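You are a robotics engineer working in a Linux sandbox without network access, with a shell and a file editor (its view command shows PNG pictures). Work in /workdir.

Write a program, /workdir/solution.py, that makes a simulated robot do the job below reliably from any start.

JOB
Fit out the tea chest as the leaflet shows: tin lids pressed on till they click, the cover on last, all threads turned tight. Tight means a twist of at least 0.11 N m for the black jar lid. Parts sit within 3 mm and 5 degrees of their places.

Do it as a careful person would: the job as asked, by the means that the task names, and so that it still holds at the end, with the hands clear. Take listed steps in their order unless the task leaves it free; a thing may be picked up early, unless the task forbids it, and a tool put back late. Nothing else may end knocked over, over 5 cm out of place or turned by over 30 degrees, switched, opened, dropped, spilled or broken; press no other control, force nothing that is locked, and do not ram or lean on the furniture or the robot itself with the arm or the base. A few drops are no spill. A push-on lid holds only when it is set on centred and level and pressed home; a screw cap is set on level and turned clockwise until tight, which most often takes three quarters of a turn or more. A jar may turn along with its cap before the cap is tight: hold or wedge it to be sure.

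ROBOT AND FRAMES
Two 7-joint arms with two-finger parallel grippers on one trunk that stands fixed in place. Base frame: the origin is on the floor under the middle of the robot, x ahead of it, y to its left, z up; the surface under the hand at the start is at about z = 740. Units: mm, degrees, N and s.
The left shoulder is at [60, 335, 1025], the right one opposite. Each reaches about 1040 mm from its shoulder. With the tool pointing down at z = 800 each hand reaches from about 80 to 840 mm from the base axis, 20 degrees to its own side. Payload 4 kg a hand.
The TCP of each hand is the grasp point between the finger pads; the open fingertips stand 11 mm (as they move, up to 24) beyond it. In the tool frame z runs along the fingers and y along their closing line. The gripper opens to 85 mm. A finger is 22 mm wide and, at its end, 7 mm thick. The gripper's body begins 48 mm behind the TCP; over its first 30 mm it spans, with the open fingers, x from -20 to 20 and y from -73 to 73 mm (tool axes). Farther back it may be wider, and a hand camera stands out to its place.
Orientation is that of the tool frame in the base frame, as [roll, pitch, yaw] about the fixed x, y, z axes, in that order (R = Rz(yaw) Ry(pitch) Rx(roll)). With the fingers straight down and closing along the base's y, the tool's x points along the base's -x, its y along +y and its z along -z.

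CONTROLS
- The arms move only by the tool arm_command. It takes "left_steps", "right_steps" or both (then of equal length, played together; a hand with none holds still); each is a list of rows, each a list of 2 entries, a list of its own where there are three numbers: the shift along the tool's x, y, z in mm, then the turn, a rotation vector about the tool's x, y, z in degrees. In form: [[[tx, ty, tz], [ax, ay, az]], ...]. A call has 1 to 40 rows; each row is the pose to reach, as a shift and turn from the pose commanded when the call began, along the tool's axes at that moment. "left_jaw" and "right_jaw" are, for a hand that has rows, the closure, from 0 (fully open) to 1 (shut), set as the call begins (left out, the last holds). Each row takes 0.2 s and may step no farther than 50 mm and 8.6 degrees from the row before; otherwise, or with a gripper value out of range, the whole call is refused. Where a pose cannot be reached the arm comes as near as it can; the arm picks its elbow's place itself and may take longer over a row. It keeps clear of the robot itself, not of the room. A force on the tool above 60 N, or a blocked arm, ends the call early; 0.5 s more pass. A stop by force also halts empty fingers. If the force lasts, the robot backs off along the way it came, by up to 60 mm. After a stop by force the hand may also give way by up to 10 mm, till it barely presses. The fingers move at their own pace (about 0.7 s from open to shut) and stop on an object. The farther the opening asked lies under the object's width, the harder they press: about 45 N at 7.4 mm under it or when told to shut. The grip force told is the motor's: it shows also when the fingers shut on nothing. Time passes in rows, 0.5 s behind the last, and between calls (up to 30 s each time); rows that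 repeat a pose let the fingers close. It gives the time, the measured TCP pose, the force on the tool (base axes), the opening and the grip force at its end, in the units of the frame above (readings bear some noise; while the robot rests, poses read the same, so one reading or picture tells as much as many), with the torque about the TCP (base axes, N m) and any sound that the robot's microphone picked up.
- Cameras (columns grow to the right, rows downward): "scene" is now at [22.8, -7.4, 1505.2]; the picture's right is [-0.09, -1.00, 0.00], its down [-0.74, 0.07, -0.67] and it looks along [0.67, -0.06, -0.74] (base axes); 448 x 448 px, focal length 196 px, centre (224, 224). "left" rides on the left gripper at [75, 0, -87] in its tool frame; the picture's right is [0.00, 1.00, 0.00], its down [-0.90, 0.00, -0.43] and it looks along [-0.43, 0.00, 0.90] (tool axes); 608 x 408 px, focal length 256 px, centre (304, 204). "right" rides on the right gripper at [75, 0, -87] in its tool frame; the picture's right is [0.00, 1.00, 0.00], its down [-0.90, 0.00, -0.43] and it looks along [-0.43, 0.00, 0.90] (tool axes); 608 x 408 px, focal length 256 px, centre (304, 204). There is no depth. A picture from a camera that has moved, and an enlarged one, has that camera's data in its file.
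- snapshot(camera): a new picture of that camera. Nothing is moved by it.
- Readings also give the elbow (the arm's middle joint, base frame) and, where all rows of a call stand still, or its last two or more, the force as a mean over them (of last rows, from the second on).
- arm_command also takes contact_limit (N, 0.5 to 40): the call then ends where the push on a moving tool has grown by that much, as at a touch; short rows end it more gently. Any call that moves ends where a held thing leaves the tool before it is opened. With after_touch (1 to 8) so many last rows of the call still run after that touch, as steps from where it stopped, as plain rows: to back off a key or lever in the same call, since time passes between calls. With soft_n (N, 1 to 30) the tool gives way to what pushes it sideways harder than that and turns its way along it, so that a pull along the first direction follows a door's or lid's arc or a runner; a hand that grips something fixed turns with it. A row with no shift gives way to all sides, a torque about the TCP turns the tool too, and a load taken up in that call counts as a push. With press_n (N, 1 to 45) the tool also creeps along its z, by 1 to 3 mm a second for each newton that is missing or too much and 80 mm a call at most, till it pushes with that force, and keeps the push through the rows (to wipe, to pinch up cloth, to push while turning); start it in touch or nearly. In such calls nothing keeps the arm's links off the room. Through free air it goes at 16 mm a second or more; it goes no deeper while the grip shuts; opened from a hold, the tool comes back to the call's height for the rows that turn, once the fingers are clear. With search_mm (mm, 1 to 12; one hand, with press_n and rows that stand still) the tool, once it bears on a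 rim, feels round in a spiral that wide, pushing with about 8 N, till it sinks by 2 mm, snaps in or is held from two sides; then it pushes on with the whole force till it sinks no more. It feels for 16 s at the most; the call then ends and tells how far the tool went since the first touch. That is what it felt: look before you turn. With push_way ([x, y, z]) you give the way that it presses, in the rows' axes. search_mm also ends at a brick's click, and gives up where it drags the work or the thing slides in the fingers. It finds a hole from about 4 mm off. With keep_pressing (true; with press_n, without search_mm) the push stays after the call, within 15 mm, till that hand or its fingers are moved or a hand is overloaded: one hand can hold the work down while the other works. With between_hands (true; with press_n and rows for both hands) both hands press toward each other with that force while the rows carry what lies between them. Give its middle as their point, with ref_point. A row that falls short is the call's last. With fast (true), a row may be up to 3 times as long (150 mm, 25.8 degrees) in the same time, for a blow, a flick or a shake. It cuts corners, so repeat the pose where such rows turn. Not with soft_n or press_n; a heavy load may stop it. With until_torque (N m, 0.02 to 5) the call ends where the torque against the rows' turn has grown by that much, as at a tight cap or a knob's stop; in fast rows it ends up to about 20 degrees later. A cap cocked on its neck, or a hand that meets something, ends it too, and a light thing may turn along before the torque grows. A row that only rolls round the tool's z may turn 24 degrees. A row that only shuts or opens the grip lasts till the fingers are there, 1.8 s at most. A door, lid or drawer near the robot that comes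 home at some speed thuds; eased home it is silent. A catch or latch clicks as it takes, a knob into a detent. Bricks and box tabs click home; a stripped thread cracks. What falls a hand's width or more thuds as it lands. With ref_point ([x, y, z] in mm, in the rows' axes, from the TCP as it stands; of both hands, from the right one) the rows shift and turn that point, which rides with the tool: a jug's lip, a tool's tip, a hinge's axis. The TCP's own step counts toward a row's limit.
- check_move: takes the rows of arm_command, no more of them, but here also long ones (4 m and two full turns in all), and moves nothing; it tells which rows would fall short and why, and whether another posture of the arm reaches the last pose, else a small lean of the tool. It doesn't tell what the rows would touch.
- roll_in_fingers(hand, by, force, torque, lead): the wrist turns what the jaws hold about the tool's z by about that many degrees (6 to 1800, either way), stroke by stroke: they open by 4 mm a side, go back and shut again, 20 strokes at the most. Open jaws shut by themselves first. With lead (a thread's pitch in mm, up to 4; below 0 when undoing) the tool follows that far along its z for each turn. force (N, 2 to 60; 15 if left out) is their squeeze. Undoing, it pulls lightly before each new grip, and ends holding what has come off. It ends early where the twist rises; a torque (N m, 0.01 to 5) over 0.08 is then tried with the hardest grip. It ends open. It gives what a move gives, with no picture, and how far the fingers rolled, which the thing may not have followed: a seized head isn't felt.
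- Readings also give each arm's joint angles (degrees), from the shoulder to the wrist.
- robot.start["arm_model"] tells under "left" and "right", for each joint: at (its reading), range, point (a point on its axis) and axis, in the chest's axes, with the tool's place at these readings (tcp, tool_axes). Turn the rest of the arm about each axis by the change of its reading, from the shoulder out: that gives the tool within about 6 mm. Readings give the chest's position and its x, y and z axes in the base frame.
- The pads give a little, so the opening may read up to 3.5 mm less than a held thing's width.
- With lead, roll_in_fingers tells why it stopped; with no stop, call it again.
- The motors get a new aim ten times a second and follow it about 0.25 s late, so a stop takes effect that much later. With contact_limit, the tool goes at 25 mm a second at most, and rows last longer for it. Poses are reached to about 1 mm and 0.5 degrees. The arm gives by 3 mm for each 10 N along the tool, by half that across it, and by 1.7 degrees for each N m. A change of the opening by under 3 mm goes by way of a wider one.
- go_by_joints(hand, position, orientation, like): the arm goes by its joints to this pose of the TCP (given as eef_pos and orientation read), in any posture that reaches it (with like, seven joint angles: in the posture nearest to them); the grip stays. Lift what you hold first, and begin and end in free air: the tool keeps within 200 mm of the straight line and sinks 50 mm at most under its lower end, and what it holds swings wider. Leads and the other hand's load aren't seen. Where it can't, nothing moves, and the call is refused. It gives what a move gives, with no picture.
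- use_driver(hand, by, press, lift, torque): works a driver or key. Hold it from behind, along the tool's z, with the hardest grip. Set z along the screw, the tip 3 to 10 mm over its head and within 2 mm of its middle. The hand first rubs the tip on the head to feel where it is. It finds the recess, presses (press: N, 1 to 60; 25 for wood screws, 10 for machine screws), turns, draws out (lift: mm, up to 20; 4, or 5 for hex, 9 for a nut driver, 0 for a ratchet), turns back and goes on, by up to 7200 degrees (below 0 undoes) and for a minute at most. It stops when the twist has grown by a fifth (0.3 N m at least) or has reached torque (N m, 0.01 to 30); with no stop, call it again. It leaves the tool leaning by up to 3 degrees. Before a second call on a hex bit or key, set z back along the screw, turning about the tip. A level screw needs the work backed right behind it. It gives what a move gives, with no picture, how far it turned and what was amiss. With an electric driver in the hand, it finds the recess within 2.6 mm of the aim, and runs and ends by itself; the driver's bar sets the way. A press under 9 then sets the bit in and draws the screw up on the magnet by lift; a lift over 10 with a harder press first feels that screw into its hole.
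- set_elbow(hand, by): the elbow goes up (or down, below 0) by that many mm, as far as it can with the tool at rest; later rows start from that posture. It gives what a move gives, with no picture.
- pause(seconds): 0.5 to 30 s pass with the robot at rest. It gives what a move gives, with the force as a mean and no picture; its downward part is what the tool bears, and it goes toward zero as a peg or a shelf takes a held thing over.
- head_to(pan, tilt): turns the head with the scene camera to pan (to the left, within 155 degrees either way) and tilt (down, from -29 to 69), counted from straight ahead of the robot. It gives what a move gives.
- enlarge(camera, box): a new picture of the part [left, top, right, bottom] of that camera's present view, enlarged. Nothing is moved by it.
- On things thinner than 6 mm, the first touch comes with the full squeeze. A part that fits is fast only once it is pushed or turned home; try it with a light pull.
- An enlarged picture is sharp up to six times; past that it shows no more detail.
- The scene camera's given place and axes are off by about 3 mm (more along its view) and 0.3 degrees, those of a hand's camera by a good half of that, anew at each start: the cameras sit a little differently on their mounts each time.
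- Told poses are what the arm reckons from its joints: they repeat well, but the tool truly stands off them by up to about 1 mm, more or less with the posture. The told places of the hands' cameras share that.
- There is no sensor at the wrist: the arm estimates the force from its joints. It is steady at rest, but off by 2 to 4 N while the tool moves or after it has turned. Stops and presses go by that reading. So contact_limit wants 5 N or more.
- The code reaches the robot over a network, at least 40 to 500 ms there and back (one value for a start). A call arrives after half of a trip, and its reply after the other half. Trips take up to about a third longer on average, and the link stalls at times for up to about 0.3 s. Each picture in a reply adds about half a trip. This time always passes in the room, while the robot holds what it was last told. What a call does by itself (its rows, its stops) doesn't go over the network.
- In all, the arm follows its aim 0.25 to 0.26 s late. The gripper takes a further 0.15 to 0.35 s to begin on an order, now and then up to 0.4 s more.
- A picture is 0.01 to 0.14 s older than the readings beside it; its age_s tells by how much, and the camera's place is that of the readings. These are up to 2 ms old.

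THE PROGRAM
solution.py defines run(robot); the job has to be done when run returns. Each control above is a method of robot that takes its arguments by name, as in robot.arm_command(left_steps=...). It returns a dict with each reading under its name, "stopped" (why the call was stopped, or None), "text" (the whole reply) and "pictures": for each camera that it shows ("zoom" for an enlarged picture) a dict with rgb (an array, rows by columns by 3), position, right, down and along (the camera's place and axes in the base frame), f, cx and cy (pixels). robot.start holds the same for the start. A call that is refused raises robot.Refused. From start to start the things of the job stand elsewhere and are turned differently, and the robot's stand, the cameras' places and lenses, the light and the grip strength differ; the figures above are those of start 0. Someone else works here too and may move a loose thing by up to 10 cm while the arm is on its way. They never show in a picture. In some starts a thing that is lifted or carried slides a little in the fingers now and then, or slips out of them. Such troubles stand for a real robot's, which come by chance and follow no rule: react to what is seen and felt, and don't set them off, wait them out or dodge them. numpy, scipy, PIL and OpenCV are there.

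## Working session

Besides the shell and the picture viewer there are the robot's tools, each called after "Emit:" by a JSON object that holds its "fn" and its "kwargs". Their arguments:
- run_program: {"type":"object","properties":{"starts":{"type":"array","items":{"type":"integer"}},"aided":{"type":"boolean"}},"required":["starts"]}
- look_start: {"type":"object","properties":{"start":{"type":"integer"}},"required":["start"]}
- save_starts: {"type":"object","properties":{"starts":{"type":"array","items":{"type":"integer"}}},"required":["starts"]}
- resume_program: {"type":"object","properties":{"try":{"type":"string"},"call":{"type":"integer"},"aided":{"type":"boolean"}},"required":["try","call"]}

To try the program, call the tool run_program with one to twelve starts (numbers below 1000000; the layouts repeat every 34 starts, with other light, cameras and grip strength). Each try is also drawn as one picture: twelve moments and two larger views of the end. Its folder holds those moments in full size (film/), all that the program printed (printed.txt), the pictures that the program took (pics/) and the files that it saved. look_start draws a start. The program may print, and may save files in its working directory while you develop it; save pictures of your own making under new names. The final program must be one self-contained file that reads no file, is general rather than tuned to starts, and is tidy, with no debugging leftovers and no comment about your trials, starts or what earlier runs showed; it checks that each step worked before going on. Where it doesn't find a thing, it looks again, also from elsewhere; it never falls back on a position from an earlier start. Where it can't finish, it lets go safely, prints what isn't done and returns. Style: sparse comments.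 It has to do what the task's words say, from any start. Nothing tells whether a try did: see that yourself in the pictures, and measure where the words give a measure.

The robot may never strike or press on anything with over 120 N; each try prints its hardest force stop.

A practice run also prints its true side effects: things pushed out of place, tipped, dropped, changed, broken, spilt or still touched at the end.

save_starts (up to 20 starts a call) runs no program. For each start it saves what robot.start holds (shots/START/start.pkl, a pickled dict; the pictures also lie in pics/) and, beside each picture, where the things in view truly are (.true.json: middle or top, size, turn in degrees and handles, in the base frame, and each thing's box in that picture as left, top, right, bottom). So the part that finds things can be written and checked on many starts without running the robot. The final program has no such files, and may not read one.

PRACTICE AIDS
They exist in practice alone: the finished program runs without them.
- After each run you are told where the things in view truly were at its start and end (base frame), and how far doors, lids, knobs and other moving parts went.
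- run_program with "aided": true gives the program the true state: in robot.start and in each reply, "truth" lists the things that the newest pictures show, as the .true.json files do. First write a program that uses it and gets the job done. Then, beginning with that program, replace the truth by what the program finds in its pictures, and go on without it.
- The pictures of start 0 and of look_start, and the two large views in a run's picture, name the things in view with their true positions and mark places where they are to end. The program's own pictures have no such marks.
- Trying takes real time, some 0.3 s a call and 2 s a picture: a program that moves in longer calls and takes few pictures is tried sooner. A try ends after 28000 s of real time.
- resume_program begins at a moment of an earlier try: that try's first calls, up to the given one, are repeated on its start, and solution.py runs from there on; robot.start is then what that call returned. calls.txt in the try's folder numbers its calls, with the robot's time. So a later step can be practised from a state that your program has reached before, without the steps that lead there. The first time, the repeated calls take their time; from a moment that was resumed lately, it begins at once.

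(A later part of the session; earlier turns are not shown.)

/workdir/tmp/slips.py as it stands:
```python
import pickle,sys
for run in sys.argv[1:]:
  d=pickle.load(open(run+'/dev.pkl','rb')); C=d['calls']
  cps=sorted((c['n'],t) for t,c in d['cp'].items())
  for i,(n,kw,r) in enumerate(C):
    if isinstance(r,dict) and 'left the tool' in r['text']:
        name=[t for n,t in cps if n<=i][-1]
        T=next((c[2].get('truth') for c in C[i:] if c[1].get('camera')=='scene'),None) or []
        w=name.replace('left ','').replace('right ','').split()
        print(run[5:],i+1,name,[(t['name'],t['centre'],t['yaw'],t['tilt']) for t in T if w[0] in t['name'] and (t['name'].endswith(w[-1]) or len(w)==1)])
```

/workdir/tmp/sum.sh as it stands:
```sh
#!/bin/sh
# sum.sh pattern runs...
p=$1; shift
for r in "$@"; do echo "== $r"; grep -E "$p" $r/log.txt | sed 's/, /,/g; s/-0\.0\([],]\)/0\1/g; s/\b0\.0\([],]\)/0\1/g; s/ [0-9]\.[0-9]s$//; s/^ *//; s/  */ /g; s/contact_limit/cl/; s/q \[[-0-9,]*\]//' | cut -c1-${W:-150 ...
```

Emit:
{"fn": "run_program", "kwargs": {"starts": [1,6,8,14,15,16,17,18,19,34], "aided": true}}

```text
start 1: the program ran to its end; ended at 706 s after 385 calls; force stops 0; side effects: none; picture: runs/016_start1/film.png
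truly, at the start (base frame, mm): tea chest middle [571.0, -76.0, 764.0], turned -94.0 degrees; long divider middle [576.0, 155.0, 767.0], turned -84.0 degrees; short divider middle [535.0, 151.0, 767.0], turned -84.0 degrees; short divider middle [493.0, 146.0, 767.0], turned -84.0 degrees; green tea tin middle [652.0, -250.0, 770.0], turned 160.0 degrees; red tea tin middle [714.0, -353.0, 770.0], turned -173.0 degrees; blue tea tin middle [460.0, -467.0, 770.0], turned -86.0 degrees; yellow tea tin middle [729.0, -137.0, 770.0], turned -174.0 degrees; honey jar middle [463.0, -231.0, 770.0], turned 82.0 degrees; drip cup middle [824.0, 270.0, 765.0], turned 135.0 degrees; strainer basket middle [624.0, 365.0, 762.0], turned -70.0 degrees; chest cover middle [797.0, 77.0, 774.0], turned 161.0 degrees; green tin lid middle [545.0, -527.0, 747.0], turned -49.0 degrees; red tin lid middle [515.0, -347.0, 747.0], turned 148.0 degrees; blue tin lid middle [698.0, -567.0, 747.0], turned 74.0 degrees; yellow tin lid middle [576.0, -671.0, 747.0], turned 51.0 degrees
truly, at the end (base frame, mm): tea chest middle [571.0, -76.0, 764.0], turned -94.0 degrees; long divider middle [572.0, -77.0, 769.0], turned -94.0 degrees; short divider middle [574.0, -45.0, 769.0], turned -5.0 degrees; short divider middle [569.0, -108.0, 769.0], turned -4.0 degrees; green tea tin middle [608.0, -17.0, 780.0], turned -96.0 degrees; red tea tin middle [602.0, -80.0, 780.0], turned -94.0 degrees; blue tea tin middle [596.0, -141.0, 780.0], turned -92.0 degrees; yellow tea tin middle [546.0, -12.0, 780.0], turned -95.0 degrees; honey jar middle [541.0, -74.0, 780.0], turned -95.0 degrees; drip cup middle [536.0, -137.0, 775.0], turned 40.0 degrees; strainer basket middle [535.0, -137.0,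 790.0], turned -104.0 degrees; chest cover middle [571.0, -77.0, 814.0], turned 85.0 degrees; green tin lid middle [608.0, -17.0, 808.0], turned -54.0 degrees; red tin lid middle [602.0, -80.0, 808.0], turned 144.0 degrees; blue tin lid middle [596.0, -141.0, 808.0], turned 69.0 degrees; yellow tin lid middle [546.0, -12.0, 808.0], turned 16.0 degrees

start 6: the program ran to its end; ended at 714 s after 401 calls; force stops 0; side effects: none; picture: runs/016_start6/film.png
truly, at the start (base frame, mm): tea chest middle [593.0, -12.0, 764.0], turned -15.0 degrees; long divider middle [612.0, 219.0, 767.0], turned -52.0 degrees; short divider middle [578.0, 193.0, 767.0], turned -52.0 degrees; short divider middle [545.0, 167.0, 767.0], turned -52.0 degrees; green tea tin middle [480.0, -354.0, 770.0], turned 135.0 degrees; red tea tin middle [631.0, -214.0, 770.0], turned 127.0 degrees; blue tea tin middle [706.0, -306.0, 770.0], turned 81.0 degrees; yellow tea tin middle [460.0, -155.0, 770.0], turned -19.0 degrees; honey jar middle [689.0, -433.0, 770.0], turned 5.0 degrees; drip cup middle [624.0, 437.0, 765.0], turned 51.0 degrees; strainer basket middle [825.0, 302.0, 762.0], turned 103.0 degrees; chest cover middle [869.0, 123.0, 774.0], turned 59.0 degrees; green tin lid middle [595.0, -521.0, 747.0], turned -100.0 degrees; red tin lid middle [369.0, -364.0, 747.0], turned -61.0 degrees; blue tin lid middle [750.0, -214.0, 747.0], turned 10.0 degrees; yellow tin lid middle [820.0, -536.0, 747.0], turned -5.0 degrees
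truly, at the end (base frame, mm): tea chest middle [593.0, -12.0, 764.0], turned -15.0 degrees; long divider middle [593.0, -11.0, 769.0], turned -15.0 degrees; short divider middle [624.0, -20.0, 769.0], turned -105.0 degrees; short divider middle [564.0, -3.0, 769.0], turned -105.0 degrees; green tea tin middle [541.0, 35.0, 780.0], turned -17.0 degrees; red tea tin middle [602.0, 18.0, 780.0], turned -15.0 degrees; blue tea tin middle [663.0, 2.0, 780.0], turned -15.0 degrees; yellow tea tin middle [525.0, -26.0, 780.0], turned -15.0 degrees; honey jar middle [585.0, -42.0, 780.0], turned -16.0 degrees; drip cup middle [647.0, -58.0, 775.0], turned 66.0 degrees; strainer basket middle [649.0, -58.0, 790.0], turned 90.0 degrees; chest cover middle [593.0, -12.0, 814.0], turned -15.0 degrees; green tin lid middle [541.0, 35.0, 808.0], turned -97.0 degrees; red tin lid middle [602.0, 18.0, 808.0], turned -61.0 degrees; blue tin lid middle [663.0, 2.0, 808.0], turned 41.0 degrees; yellow tin lid middle [525.0, -26.0, 808.0], turned -65.0 degrees

start 8: the program ran to its end; ended at 726 s after 403 calls; force stops 0; side effects: none; picture: runs/016_start8/film.png
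truly, at the start (base frame, mm): tea chest middle [652.0, 88.0, 764.0], turned 91.0 degrees; long divider middle [719.0, 333.0, 767.0], turned -96.0 degrees; short divider middle [677.0, 337.0, 767.0], turned -96.0 degrees; short divider middle [635.0, 342.0, 767.0], turned -96.0 degrees; green tea tin middle [775.0, -318.0, 770.0], turned -83.0 degrees; red tea tin middle [428.0, -254.0, 770.0], turned -26.0 degrees; blue tea tin middle [784.0, -37.0, 770.0], turned 142.0 degrees; yellow tea tin middle [481.0, 33.0, 770.0], turned 160.0 degrees; honey jar middle [708.0, -120.0, 770.0], turned -92.0 degrees; drip cup middle [460.0, 267.0, 765.0], turned -86.0 degrees; strainer basket middle [652.0, 468.0, 762.0], turned 71.0 degrees; chest cover middle [887.0, 199.0, 774.0], turned 170.0 degrees; green tin lid middle [555.0, -278.0, 747.0], turned -71.0 degrees; red tin lid middle [436.0, -85.0, 747.0], turned 134.0 degrees; blue tin lid middle [678.0, -497.0, 747.0], turned -117.0 degrees; yellow tin lid middle [572.0, -421.0, 747.0], turned -71.0 degrees
truly, at the end (base frame, mm): tea chest middle [652.0, 88.0, 764.0], turned 90.0 degrees; long divider middle [653.0, 88.0, 769.0], turned -90.0 degrees; short divider middle [652.0, 120.0, 769.0], turned -180.0 degrees; short divider middle [652.0, 57.0, 769.0], turned 0.0 degrees; green tea tin middle [623.0, 25.0, 780.0], turned 91.0 degrees; red tea tin middle [623.0, 88.0, 780.0], turned 90.0 degrees; blue tea tin middle [622.0, 150.0, 780.0], turned 92.0 degrees; yellow tea tin middle [684.0, 26.0, 780.0], turned 89.0 degrees; honey jar middle [683.0, 89.0, 780.0], turned 89.0 degrees; drip cup middle [684.0, 150.0, 775.0], turned -85.0 degrees; strainer basket middle [684.0, 150.0, 790.0], turned 26.0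 degrees; chest cover middle [652.0, 88.0, 814.0], turned 91.0 degrees; green tin lid middle [623.0, 25.0, 808.0], turned -85.0 degrees; red tin lid middle [623.0, 88.0, 808.0], turned 135.0 degrees; blue tin lid middle [622.0, 150.0, 808.0], turned -116.0 degrees; yellow tin lid middle [684.0, 26.0, 808.0], turned -71.0 degrees

start 14: the program ran to its end; ended at 708 s after 403 calls; force stops 0; side effects: none; picture: runs/016_start14/film.png
truly, at the start (base frame, mm): tea chest middle [572.0, 86.0, 764.0], turned -18.0 degrees; long divider middle [694.0, 328.0, 767.0], turned -94.0 degrees; short divider middle [652.0, 331.0, 767.0], turned -94.0 degrees; short divider middle [610.0, 334.0, 767.0], turned -94.0 degrees; green tea tin middle [753.0, 57.0, 770.0], turned 115.0 degrees; red tea tin middle [782.0, -283.0, 770.0], turned -20.0 degrees; blue tea tin middle [488.0, -269.0, 770.0], turned -119.0 degrees; yellow tea tin middle [677.0, -259.0, 770.0], turned -68.0 degrees; honey jar middle [671.0, -63.0, 770.0], turned 106.0 degrees; drip cup middle [534.0, 379.0, 765.0], turned 141.0 degrees; strainer basket middle [637.0, 550.0, 762.0], turned -20.0 degrees; chest cover middle [855.0, 228.0, 774.0], turned -18.0 degrees; green tin lid middle [420.0, -372.0, 747.0], turned 83.0 degrees; red tin lid middle [588.0, -354.0, 747.0], turned -132.0 degrees; blue tin lid middle [544.0, -106.0, 747.0], turned 47.0 degrees; yellow tin lid middle [568.0, -474.0, 747.0], turned 108.0 degrees
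truly, at the end (base frame, mm): tea chest middle [572.0, 86.0, 764.0], turned -19.0 degrees; long divider middle [572.0, 86.0, 769.0], turned -19.0 degrees; short divider middle [542.0, 96.0, 769.0], turned -109.0 degrees; short divider middle [602.0, 75.0, 769.0], turned -109.0 degrees; green tea tin middle [523.0, 136.0, 780.0], turned -18.0 degrees; red tea tin middle [582.0, 115.0, 780.0], turned -19.0 degrees; blue tea tin middle [642.0, 95.0, 780.0], turned -18.0 degrees; yellow tea tin middle [505.0, 77.0, 780.0], turned -20.0 degrees; honey jar middle [562.0, 56.0, 780.0], turned -19.0 degrees; drip cup middle [622.0, 37.0, 775.0], turned 127.0 degrees; strainer basket middle [624.0, 36.0, 790.0], turned -70.0 degrees; chest cover middle [573.0, 86.0, 814.0], turned -19.0 degrees; green tin lid middle [523.0, 136.0, 808.0], turned 79.0 degrees; red tin lid middle [582.0, 115.0, 808.0], turned -76.0 degrees; blue tin lid middle [642.0, 95.0, 808.0], turned 73.0 degrees; yellow tin lid middle [505.0, 77.0, 808.0], turned 88.0 degrees

start 15: the program ran to its end; ended at 860 s after 420 calls; force stops 0; side effects: none; picture: runs/016_start15/film.png
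truly, at the start (base frame, mm): tea chest middle [567.0, 58.0, 764.0], turned -176.0 degrees; long divider middle [627.0, 343.0, 767.0], turned -94.0 degrees; short divider middle [585.0, 346.0, 767.0], turned -94.0 degrees; short divider middle [544.0, 349.0, 767.0], turned -94.0 degrees; green tea tin middle [483.0, -395.0, 770.0], turned 145.0 degrees; red tea tin middle [690.0, -183.0, 770.0], turned -103.0 degrees; blue tea tin middle [680.0, -253.0, 770.0], turned -90.0 degrees; yellow tea tin middle [609.0, -75.0, 770.0], turned -25.0 degrees; honey jar middle [745.0, 16.0, 770.0], turned 8.0 degrees; drip cup middle [800.0, 415.0, 765.0], turned 114.0 degrees; strainer basket middle [521.0, 216.0, 762.0], turned 167.0 degrees; chest cover middle [817.0, 235.0, 774.0], turned -148.0 degrees; green tin lid middle [426.0, -77.0, 747.0], turned 139.0 degrees; red tin lid middle [574.0, -361.0, 747.0], turned -110.0 degrees; blue tin lid middle [734.0, -364.0, 747.0], turned 45.0 degrees; yellow tin lid middle [546.0, -197.0, 747.0], turned -121.0 degrees
truly, at the end (base frame, mm): tea chest middle [567.0, 58.0, 764.0], turned -176.0 degrees; long divider middle [567.0, 58.0, 769.0], turned 4.0 degrees; short divider middle [599.0, 60.0, 769.0], turned -86.0 degrees; short divider middle [536.0, 56.0, 769.0], turned -86.0 degrees; red tea tin middle [571.0, 28.0, 780.0], turned -177.0 degrees; blue tea tin middle [509.0, 23.0, 780.0], turned -174.0 degrees; yellow tea tin middle [629.0, 94.0, 780.0], turned -176.0 degrees; honey jar middle [567.0, 88.0, 780.0], turned -177.0 degrees; drip cup middle [504.0, 85.0, 775.0], turned 118.0 degrees; strainer basket middle [505.0, 84.0, 790.0], turned 111.0 degrees; chest cover middle [568.0, 58.0, 814.0], turned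 -176.0 degrees; green tin lid middle [632.0, 31.0, 808.0], turned 143.0 degrees; red tin lid middle [571.0, 28.0, 808.0], turned -114.0 degrees; blue tin lid middle [509.0, 23.0, 808.0], turned 71.0 degrees; yellow tin lid middle [629.0, 94.0, 808.0], turned -119.0 degrees; black jar lid middle [567.0, 88.0, 808.0], turned 66.0 degrees

start 16: the program ran to its end; ended at 661 s after 386 calls; force stops 0; side effects: none; picture: runs/016_start16/film.png
truly, at the start (base frame, mm): tea chest middle [585.0, 48.0, 764.0], turned -6.0 degrees; long divider middle [689.0, 282.0, 767.0], turned -93.0 degrees; short divider middle [647.0, 285.0, 767.0], turned -93.0 degrees; short divider middle [605.0, 287.0, 767.0], turned -93.0 degrees; green tea tin middle [534.0, -397.0, 770.0], turned 63.0 degrees; red tea tin middle [684.0, -122.0, 770.0], turned 120.0 degrees; blue tea tin middle [775.0, -259.0, 770.0], turned -37.0 degrees; yellow tea tin middle [637.0, -288.0, 770.0], turned -161.0 degrees; honey jar middle [768.0, -8.0, 770.0], turned 131.0 degrees; drip cup middle [551.0, 432.0, 765.0], turned -95.0 degrees; strainer basket middle [427.0, 182.0, 762.0], turned -67.0 degrees; chest cover middle [860.0, 287.0, 774.0], turned -122.0 degrees; green tin lid middle [675.0, -383.0, 747.0], turned 26.0 degrees; red tin lid middle [731.0, -527.0, 747.0], turned 62.0 degrees; blue tin lid middle [423.0, -266.0, 747.0], turned -1.0 degrees; yellow tin lid middle [514.0, -105.0, 747.0], turned -38.0 degrees
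truly, at the end (base frame, mm): tea chest middle [585.0, 47.0, 764.0], turned -8.0 degrees; long divider middle [585.0, 48.0, 769.0], turned -8.0 degrees; short divider middle [616.0, 43.0, 769.0], turned -98.0 degrees; short divider middle [554.0, 52.0, 769.0], turned -98.0 degrees; green tea tin middle [529.0, 85.0, 780.0], turned -7.0 degrees; red tea tin middle [589.0, 78.0, 780.0], turned -7.0 degrees; blue tea tin middle [652.0, 68.0, 780.0], turned -5.0 degrees; yellow tea tin middle [520.0, 25.0, 780.0], turned -7.0 degrees; honey jar middle [582.0, 16.0, 780.0], turned -9.0 degrees; drip cup middle [643.0, 7.0, 775.0], turned -106.0 degrees; strainer basket middle [643.0, 6.0, 790.0], turned -75.0 degrees; chest cover middle [585.0, 47.0, 814.0], turned 172.0 degrees; green tin lid middle [529.0, 85.0, 808.0], turned 33.0 degrees; red tin lid middle [589.0, 78.0, 808.0], turned 70.0 degrees; blue tin lid middle [652.0, 68.0, 808.0], turned -9.0 degrees; yellow tin lid middle [520.0, 25.0, 808.0], turned -31.0 degrees

start 17: the program ran to its end; ended at 141 s after 79 calls; force stops 0; side effects: none; picture: runs/016_start17/film.png
truly, at the start (base frame, mm): tea chest middle [605.0, 48.0, 764.0], turned 88.0 degrees; long divider middle [670.0, 267.0, 767.0], turned -60.0 degrees; short divider middle [634.0, 246.0, 767.0], turned -60.0 degrees; short divider middle [597.0, 224.0, 767.0], turned -60.0 degrees; green tea tin middle [615.0, -117.0, 770.0], turned -1.0 degrees; red tea tin middle [402.0, 33.0, 770.0], turned 120.0 degrees; blue tea tin middle [446.0, -303.0, 770.0], turned -122.0 degrees; yellow tea tin middle [519.0, -180.0, 770.0], turned -29.0 degrees; honey jar middle [744.0, -84.0, 770.0], turned -132.0 degrees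; drip cup middle [695.0, 494.0, 765.0], turned -150.0 degrees; strainer basket middle [395.0, 151.0, 762.0], turned 71.0 degrees; chest cover middle [865.0, 264.0, 774.0], turned 130.0 degrees; green tin lid middle [589.0, -316.0, 747.0], turned 27.0 degrees; red tin lid middle [673.0, -341.0, 747.0], turned -11.0 degrees; blue tin lid middle [754.0, -335.0, 747.0], turned 112.0 degrees; yellow tin lid middle [419.0, -468.0, 747.0], turned 107.0 degrees
truly, at the end (base frame, mm): tea chest middle [605.0, 48.0, 764.0], turned 88.0 degrees; long divider middle [705.0, 159.0, 754.0], turned -66.0 degrees; short divider middle [631.0, 244.0, 767.0], turned -60.0 degrees; short divider middle [598.0, 224.0, 767.0], turned -60.0 degrees; green tea tin middle [615.0, -117.0, 770.0], turned -1.0 degrees; red tea tin middle [402.0, 33.0, 770.0], turned 120.0 degrees; blue tea tin middle [446.0, -303.0, 770.0], turned -122.0 degrees; yellow tea tin middle [519.0, -180.0, 770.0], turned -29.0 degrees; honey jar middle [744.0, -84.0, 770.0], turned -132.0 degrees; drip cup middle [695.0, 494.0, 765.0], turned -150.0 degrees; strainer basket middle [395.0, 151.0, 762.0], turned 71.0 degrees; chest cover middle [865.0, 264.0, 774.0], turned 130.0 degrees; green tin lid middle [589.0, -316.0, 747.0], turned 27.0 degrees; red tin lid middle [673.0, -341.0, 747.0], turned -11.0 degrees; blue tin lid middle [754.0, -335.0, 747.0], turned 112.0 degrees; yellow tin lid middle [419.0, -468.0, 747.0], turned 107.0 degrees
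 _ST['troubles'] > _ST.get('limit', 99): raise RuntimeError('too many troubles')
                                               ^^^^^^^^^^^^^^^^^^^^^^^^^^^^^^^^^^^^^^^
RuntimeError: too many troubles

start 18: the program ran to its end; ended at 657 s after 381 calls; force stops 0; side effects: none; picture: runs/016_start18/film.png
truly, at the start (base frame, mm): tea chest middle [584.0, 45.0, 764.0], turned 2.0 degrees; long divider middle [620.0, 235.0, 767.0], turned -89.0 degrees; short divider middle [578.0, 234.0, 767.0], turned -89.0 degrees; short divider middle [536.0, 234.0, 767.0], turned -89.0 degrees; green tea tin middle [428.0, -367.0, 770.0], turned -123.0 degrees; red tea tin middle [701.0, -72.0, 770.0], turned -96.0 degrees; blue tea tin middle [654.0, -186.0, 770.0], turned 61.0 degrees; yellow tea tin middle [748.0, 7.0, 770.0], turned -56.0 degrees; honey jar middle [438.0, -83.0, 770.0], turned -94.0 degrees; drip cup middle [530.0, 451.0, 765.0], turned -73.0 degrees; strainer basket middle [689.0, 353.0, 762.0], turned 21.0 degrees; chest cover middle [865.0, 187.0, 774.0], turned 2.0 degrees; green tin lid middle [612.0, -293.0, 747.0], turned 142.0 degrees; red tin lid middle [604.0, -393.0, 747.0], turned -109.0 degrees; blue tin lid middle [478.0, -246.0, 747.0], turned -81.0 degrees; yellow tin lid middle [709.0, -264.0, 747.0], turned 95.0 degrees
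truly, at the end (base frame, mm): tea chest middle [586.0, 46.0, 764.0], turned -1.0 degrees; long divider middle [586.0, 47.0, 769.0], turned -1.0 degrees; short divider middle [554.0, 47.0, 769.0], turned -91.0 degrees; short divider middle [617.0, 46.0, 769.0], turned -91.0 degrees; green tea tin middle [524.0, 78.0, 780.0], turned 1.0 degrees; red tea tin middle [588.0, 77.0, 780.0], turned -3.0 degrees; blue tea tin middle [650.0, 75.0, 780.0], turned 1.0 degrees; yellow tea tin middle [524.0, 16.0, 780.0], turned 1.0 degrees; honey jar middle [585.0, 15.0, 780.0], turned -2.0 degrees; drip cup middle [649.0, 14.0, 775.0], turned -89.0 degrees; strainer basket middle [650.0, 14.0, 790.0], turned -11.0 degrees; chest cover middle [586.0, 46.0, 814.0], turned -1.0 degrees; green tin lid middle [524.0, 78.0, 808.0], turned 142.0 degrees; red tin lid middle [588.0, 77.0, 808.0], turned -105.0 degrees; blue tin lid middle [650.0, 75.0, 808.0], turned -172.0 degrees; yellow tin lid middle [524.0, 16.0, 808.0], turned 94.0 degrees

start 19: the program ran to its end; ended at 847 s after 468 calls; force stops 0; side effects: none; picture: runs/016_start19/film.png
truly, at the start (base frame, mm): tea chest middle [651.0, -13.0, 764.0], turned -88.0 degrees; long divider middle [678.0, 285.0, 767.0], turned -90.0 degrees; short divider middle [636.0, 284.0, 767.0], turned -90.0 degrees; short divider middle [594.0, 284.0, 767.0], turned -90.0 degrees; green tea tin middle [648.0, -219.0, 770.0], turned -169.0 degrees; red tea tin middle [511.0, 60.0, 770.0], turned 177.0 degrees; blue tea tin middle [386.0, -195.0, 770.0], turned -131.0 degrees; yellow tea tin middle [615.0, -312.0, 770.0], turned -96.0 degrees; honey jar middle [787.0, -45.0, 770.0], turned -41.0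 degrees; drip cup middle [905.0, 406.0, 765.0], turned 65.0 degrees; strainer basket middle [495.0, 444.0, 762.0], turned 81.0 degrees; chest cover middle [845.0, 149.0, 774.0], turned -2.0 degrees; green tin lid middle [645.0, -578.0, 747.0], turned 111.0 degrees; blue tin lid middle [419.0, -332.0, 747.0], turned -74.0 degrees; yellow tin lid middle [726.0, -367.0, 747.0], turned 65.0 degrees; black jar lid middle [556.0, -229.0, 747.0], turned 71.0 degrees
truly, at the end (base frame, mm): tea chest middle [651.0, -13.0, 764.0], turned -90.0 degrees; long divider middle [651.0, -13.0, 769.0], turned -90.0 degrees; short divider middle [651.0, -45.0, 769.0], turned 180.0 degrees; short divider middle [651.0, 18.0, 769.0], turned 0.0 degrees; green tea tin middle [684.0, 48.0, 780.0], turned -91.0 degrees; red tea tin middle [684.0, -13.0, 780.0], turned -90.0 degrees; blue tea tin middle [683.0, -75.0, 780.0], turned -91.0 degrees; yellow tea tin middle [621.0, 49.0, 780.0], turned -91.0 degrees; honey jar middle [620.0, -14.0, 780.0], turned -92.0 degrees; drip cup middle [620.0, -75.0, 775.0], turned -26.0 degrees; strainer basket middle [621.0, -74.0, 790.0], turned 80.0 degrees; chest cover middle [651.0, -13.0, 814.0], turned -91.0 degrees; green tin lid middle [684.0, 48.0, 808.0], turned 110.0 degrees; red tin lid middle [684.0, -13.0, 808.0], turned -34.0 degrees; blue tin lid middle [683.0, -75.0, 808.0], turned -75.0 degrees; yellow tin lid middle [621.0, 49.0, 808.0], turned 65.0 degrees

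start 34: the program ran to its end; ended at 729 s after 407 calls; force stops 0; side effects: none; picture: runs/016_start34/film.png
truly, at the start (base frame, mm): tea chest middle [553.0, 33.0, 764.0], turned -170.0 degrees; long divider middle [555.0, 240.0, 767.0], turned -79.0 degrees; short divider middle [514.0, 232.0, 767.0], turned -79.0 degrees; short divider middle [472.0, 224.0, 767.0], turned -79.0 degrees; green tea tin middle [548.0, -240.0, 770.0], turned -38.0 degrees; red tea tin middle [666.0, -448.0, 770.0], turned -82.0 degrees; blue tea tin middle [444.0, -568.0, 770.0], turned -2.0 degrees; yellow tea tin middle [738.0, -32.0, 770.0], turned 173.0 degrees; honey jar middle [660.0, -188.0, 770.0], turned 66.0 degrees; drip cup middle [606.0, 494.0, 765.0], turned -166.0 degrees; strainer basket middle [615.0, 405.0, 762.0], turned -80.0 degrees; chest cover middle [780.0, 214.0, 774.0], turned 110.0 degrees; green tin lid middle [437.0, -147.0, 747.0], turned -105.0 degrees; red tin lid middle [535.0, -355.0, 747.0], turned 54.0 degrees; blue tin lid middle [670.0, -304.0, 747.0], turned 28.0 degrees; yellow tin lid middle [446.0, -388.0, 747.0], turned -19.0 degrees
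truly, at the end (base frame, mm): tea chest middle [552.0, 32.0, 764.0], turned -173.0 degrees; long divider middle [552.0, 32.0, 769.0], turned 7.0 degrees; short divider middle [583.0, 36.0, 769.0], turned -83.0 degrees; short divider middle [521.0, 28.0, 769.0], turned -83.0 degrees; green tea tin middle [617.0, 9.0, 780.0], turned -174.0 degrees; red tea tin middle [555.0, 1.0, 780.0], turned -172.0 degrees; blue tea tin middle [494.0, -6.0, 780.0], turned -174.0 degrees; yellow tea tin middle [609.0, 71.0, 780.0], turned -175.0 degrees; honey jar middle [548.0, 63.0, 780.0], turned -175.0 degrees; drip cup middle [488.0, 55.0, 775.0], turned -129.0 degrees; strainer basket middle [489.0, 55.0, 790.0], turned -103.0 degrees; chest cover middle [553.0, 32.0, 814.0], turned -173.0 degrees; green tin lid middle [617.0, 9.0, 808.0], turned -113.0 degrees; red tin lid middle [555.0, 1.0, 808.0], turned 61.0 degrees; blue tin lid middle [494.0, -6.0, 808.0], turned 20.0 degrees; yellow tin lid middle [609.0, 71.0, 808.0], turned 4.0 degrees
```

```bash
cd /workdir; W=150 tmp/sum.sh 'TROUBLE|SLID|DETOUR|REFUSED|^[A-Za-z]*Error|go_by' runs/016_*; python3 tmp/slips.py runs/016_*
```

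```text
== runs/016_start1
SLID long divider [ 0.4 0. 0.3 -0. 2.1 -0.1]
SLID left short divider [-1.1 0.1 1.3 0. -0.6 0. ]
SLID drip cup [ 1. -0. -1.6 0. 1. -0. ]
SLID drip cup [-1. 0. 1.5 0. -0.7 0. ]
== runs/016_start14
TROUBLE the drip cup was not found
SLID drip cup [ 0.9 -0.1 -1.6 0. 0.2 -0. ]
SLID drip cup [-0. 0. -4.8 0.1 0.1 -0. ]
SLID strainer [ 1.2 -0. -2.2 0. 0.3 -0. ]
SLID blue lid [ 0.9 -0. -1.6 0. -0.6 -0. ]
SLID green lid [ 0.3 -0. -0.7 0. -3.6 -0. ]
== runs/016_start15
SLID left short divider [-1.4 -0. 1.5 -0. -0.9 -0. ]
SLID right short divider [-1.1 -0. 1.4 0. -0.9 -0. ]
SLID black jar lid [ 0.4 0.1 -1.5 0. -0.1 0. ]
SLID blue tin [ 0. 0.1 -5.7 0.1 0.2 0. ]
TROUBLE the blue lid is not in the fingers
TROUBLE the red lid was not found
== runs/016_start16
SLID long divider [ 0.3 0.1 -3.7 -0. 1.9 -0.1]
SLID left short divider [-0.7 -0.1 1.6 0. -0.7 -0.2]
SLID right short divider [-0.6 0. 1.5 0. -0.7 -0. ]
SLID honey jar [-0.4 -0. -3. -0. -1.8 0.1]
SLID honey jar [ 0. 0. -1.5 -0. -2.5 -0.1]
SLID green lid [ 0.3 0. -0.8 0. -3.7 -0. ]
SLID green lid [ 0.5 0. -1.5 0. 4. 0. ]
== runs/016_start17
TROUBLE the left arm did not get through
TROUBLE the long divider was not found
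TROUBLE no grasp serves for the long divider
TROUBLE the fingers met something over the long divider
#70 t129.7 l go_by_joints 0 {'position': [479.0,530.6,1079.3],'orientation': [-180.0,0.2,135.7],'like': [-25.373818772063096,25,0,75,0,80,np.float64(-
TROUBLE the long divider was not found
RuntimeError: too many troubles
== runs/016_start18
SLID black jar lid [ 0.1 0. 0.1 -0. 2.1 0. ]
SLID black jar lid [ 2.1 -0.1 -2.1 0. -1.3 -0. ]
SLID cover [-1.3 -0. 1. 0. -0.9 0.1]
== runs/016_start19
SLID left short divider [-1.1 0. 1.5 -0. -0.5 -0. ]
SLID right short divider [-1.8 0. 0.9 -0. -0.2 0.1]
SLID right short divider [ 1.1 -0. 0.7 -0. 0.3 -0.1]
SLID black jar lid [-1. -0. 0.7 0. 2.1 -0. ]
TROUBLE the red tin has slid too far
TROUBLE the red tin has slid too far
TROUBLE the red tin was not found
== runs/016_start34
SLID long divider [ 0.3 -0.1 0.4 0. 2.4 -0.2]
SLID left short divider [-1.1 0. 1.9 -0. -0.5 -0. ]
SLID right short divider [-0.8 0. 1.5 0. -0.5 -0. ]
#201 t384.9 l go_by_joints 0 {'position': [478.6,530.3,1079.5],'orientation': [179.9,0.2,155.2],'like': [-25.295755296772015,25,0,75,0,80,np.float64(-
TROUBLE the red tin was not found
== runs/016_start6
#3 t12.1 r go_by_joints 0 {'position': [480.2,-530.0,1079.3],'orientation': [179.9,0,105.3],'like': [25.16160593719515,25,0,75,0,80,np.float64(109.7)]
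SLID left short divider [-1.6 0. -1.5 0. -0.9 0.2]
SLID left short divider [ 0.4 -0. -3.2 -0. 0.3 -0.2]
SLID left short divider [ 0.3 -0. -1.9 -0. -0.5 0.2]
SLID right short divider [-0.8 0. 1.8 0. 0. 0.2]
#112 t194.3 r go_by_joints 0 {'position': [480.5,-530.4,1079.4],'orientation': [-179.9,0.3,-129.0],'like': [25.325755077902862,25,0,75,0,80,np.float64
TROUBLE the strainer was not found
== runs/016_start8
DETOUR honey jar inf 8.6 [ 338. -168.]
016_start17 21 long divider [('long divider', [668.0, 156.0, 791.0], -95.0, 94)]
```

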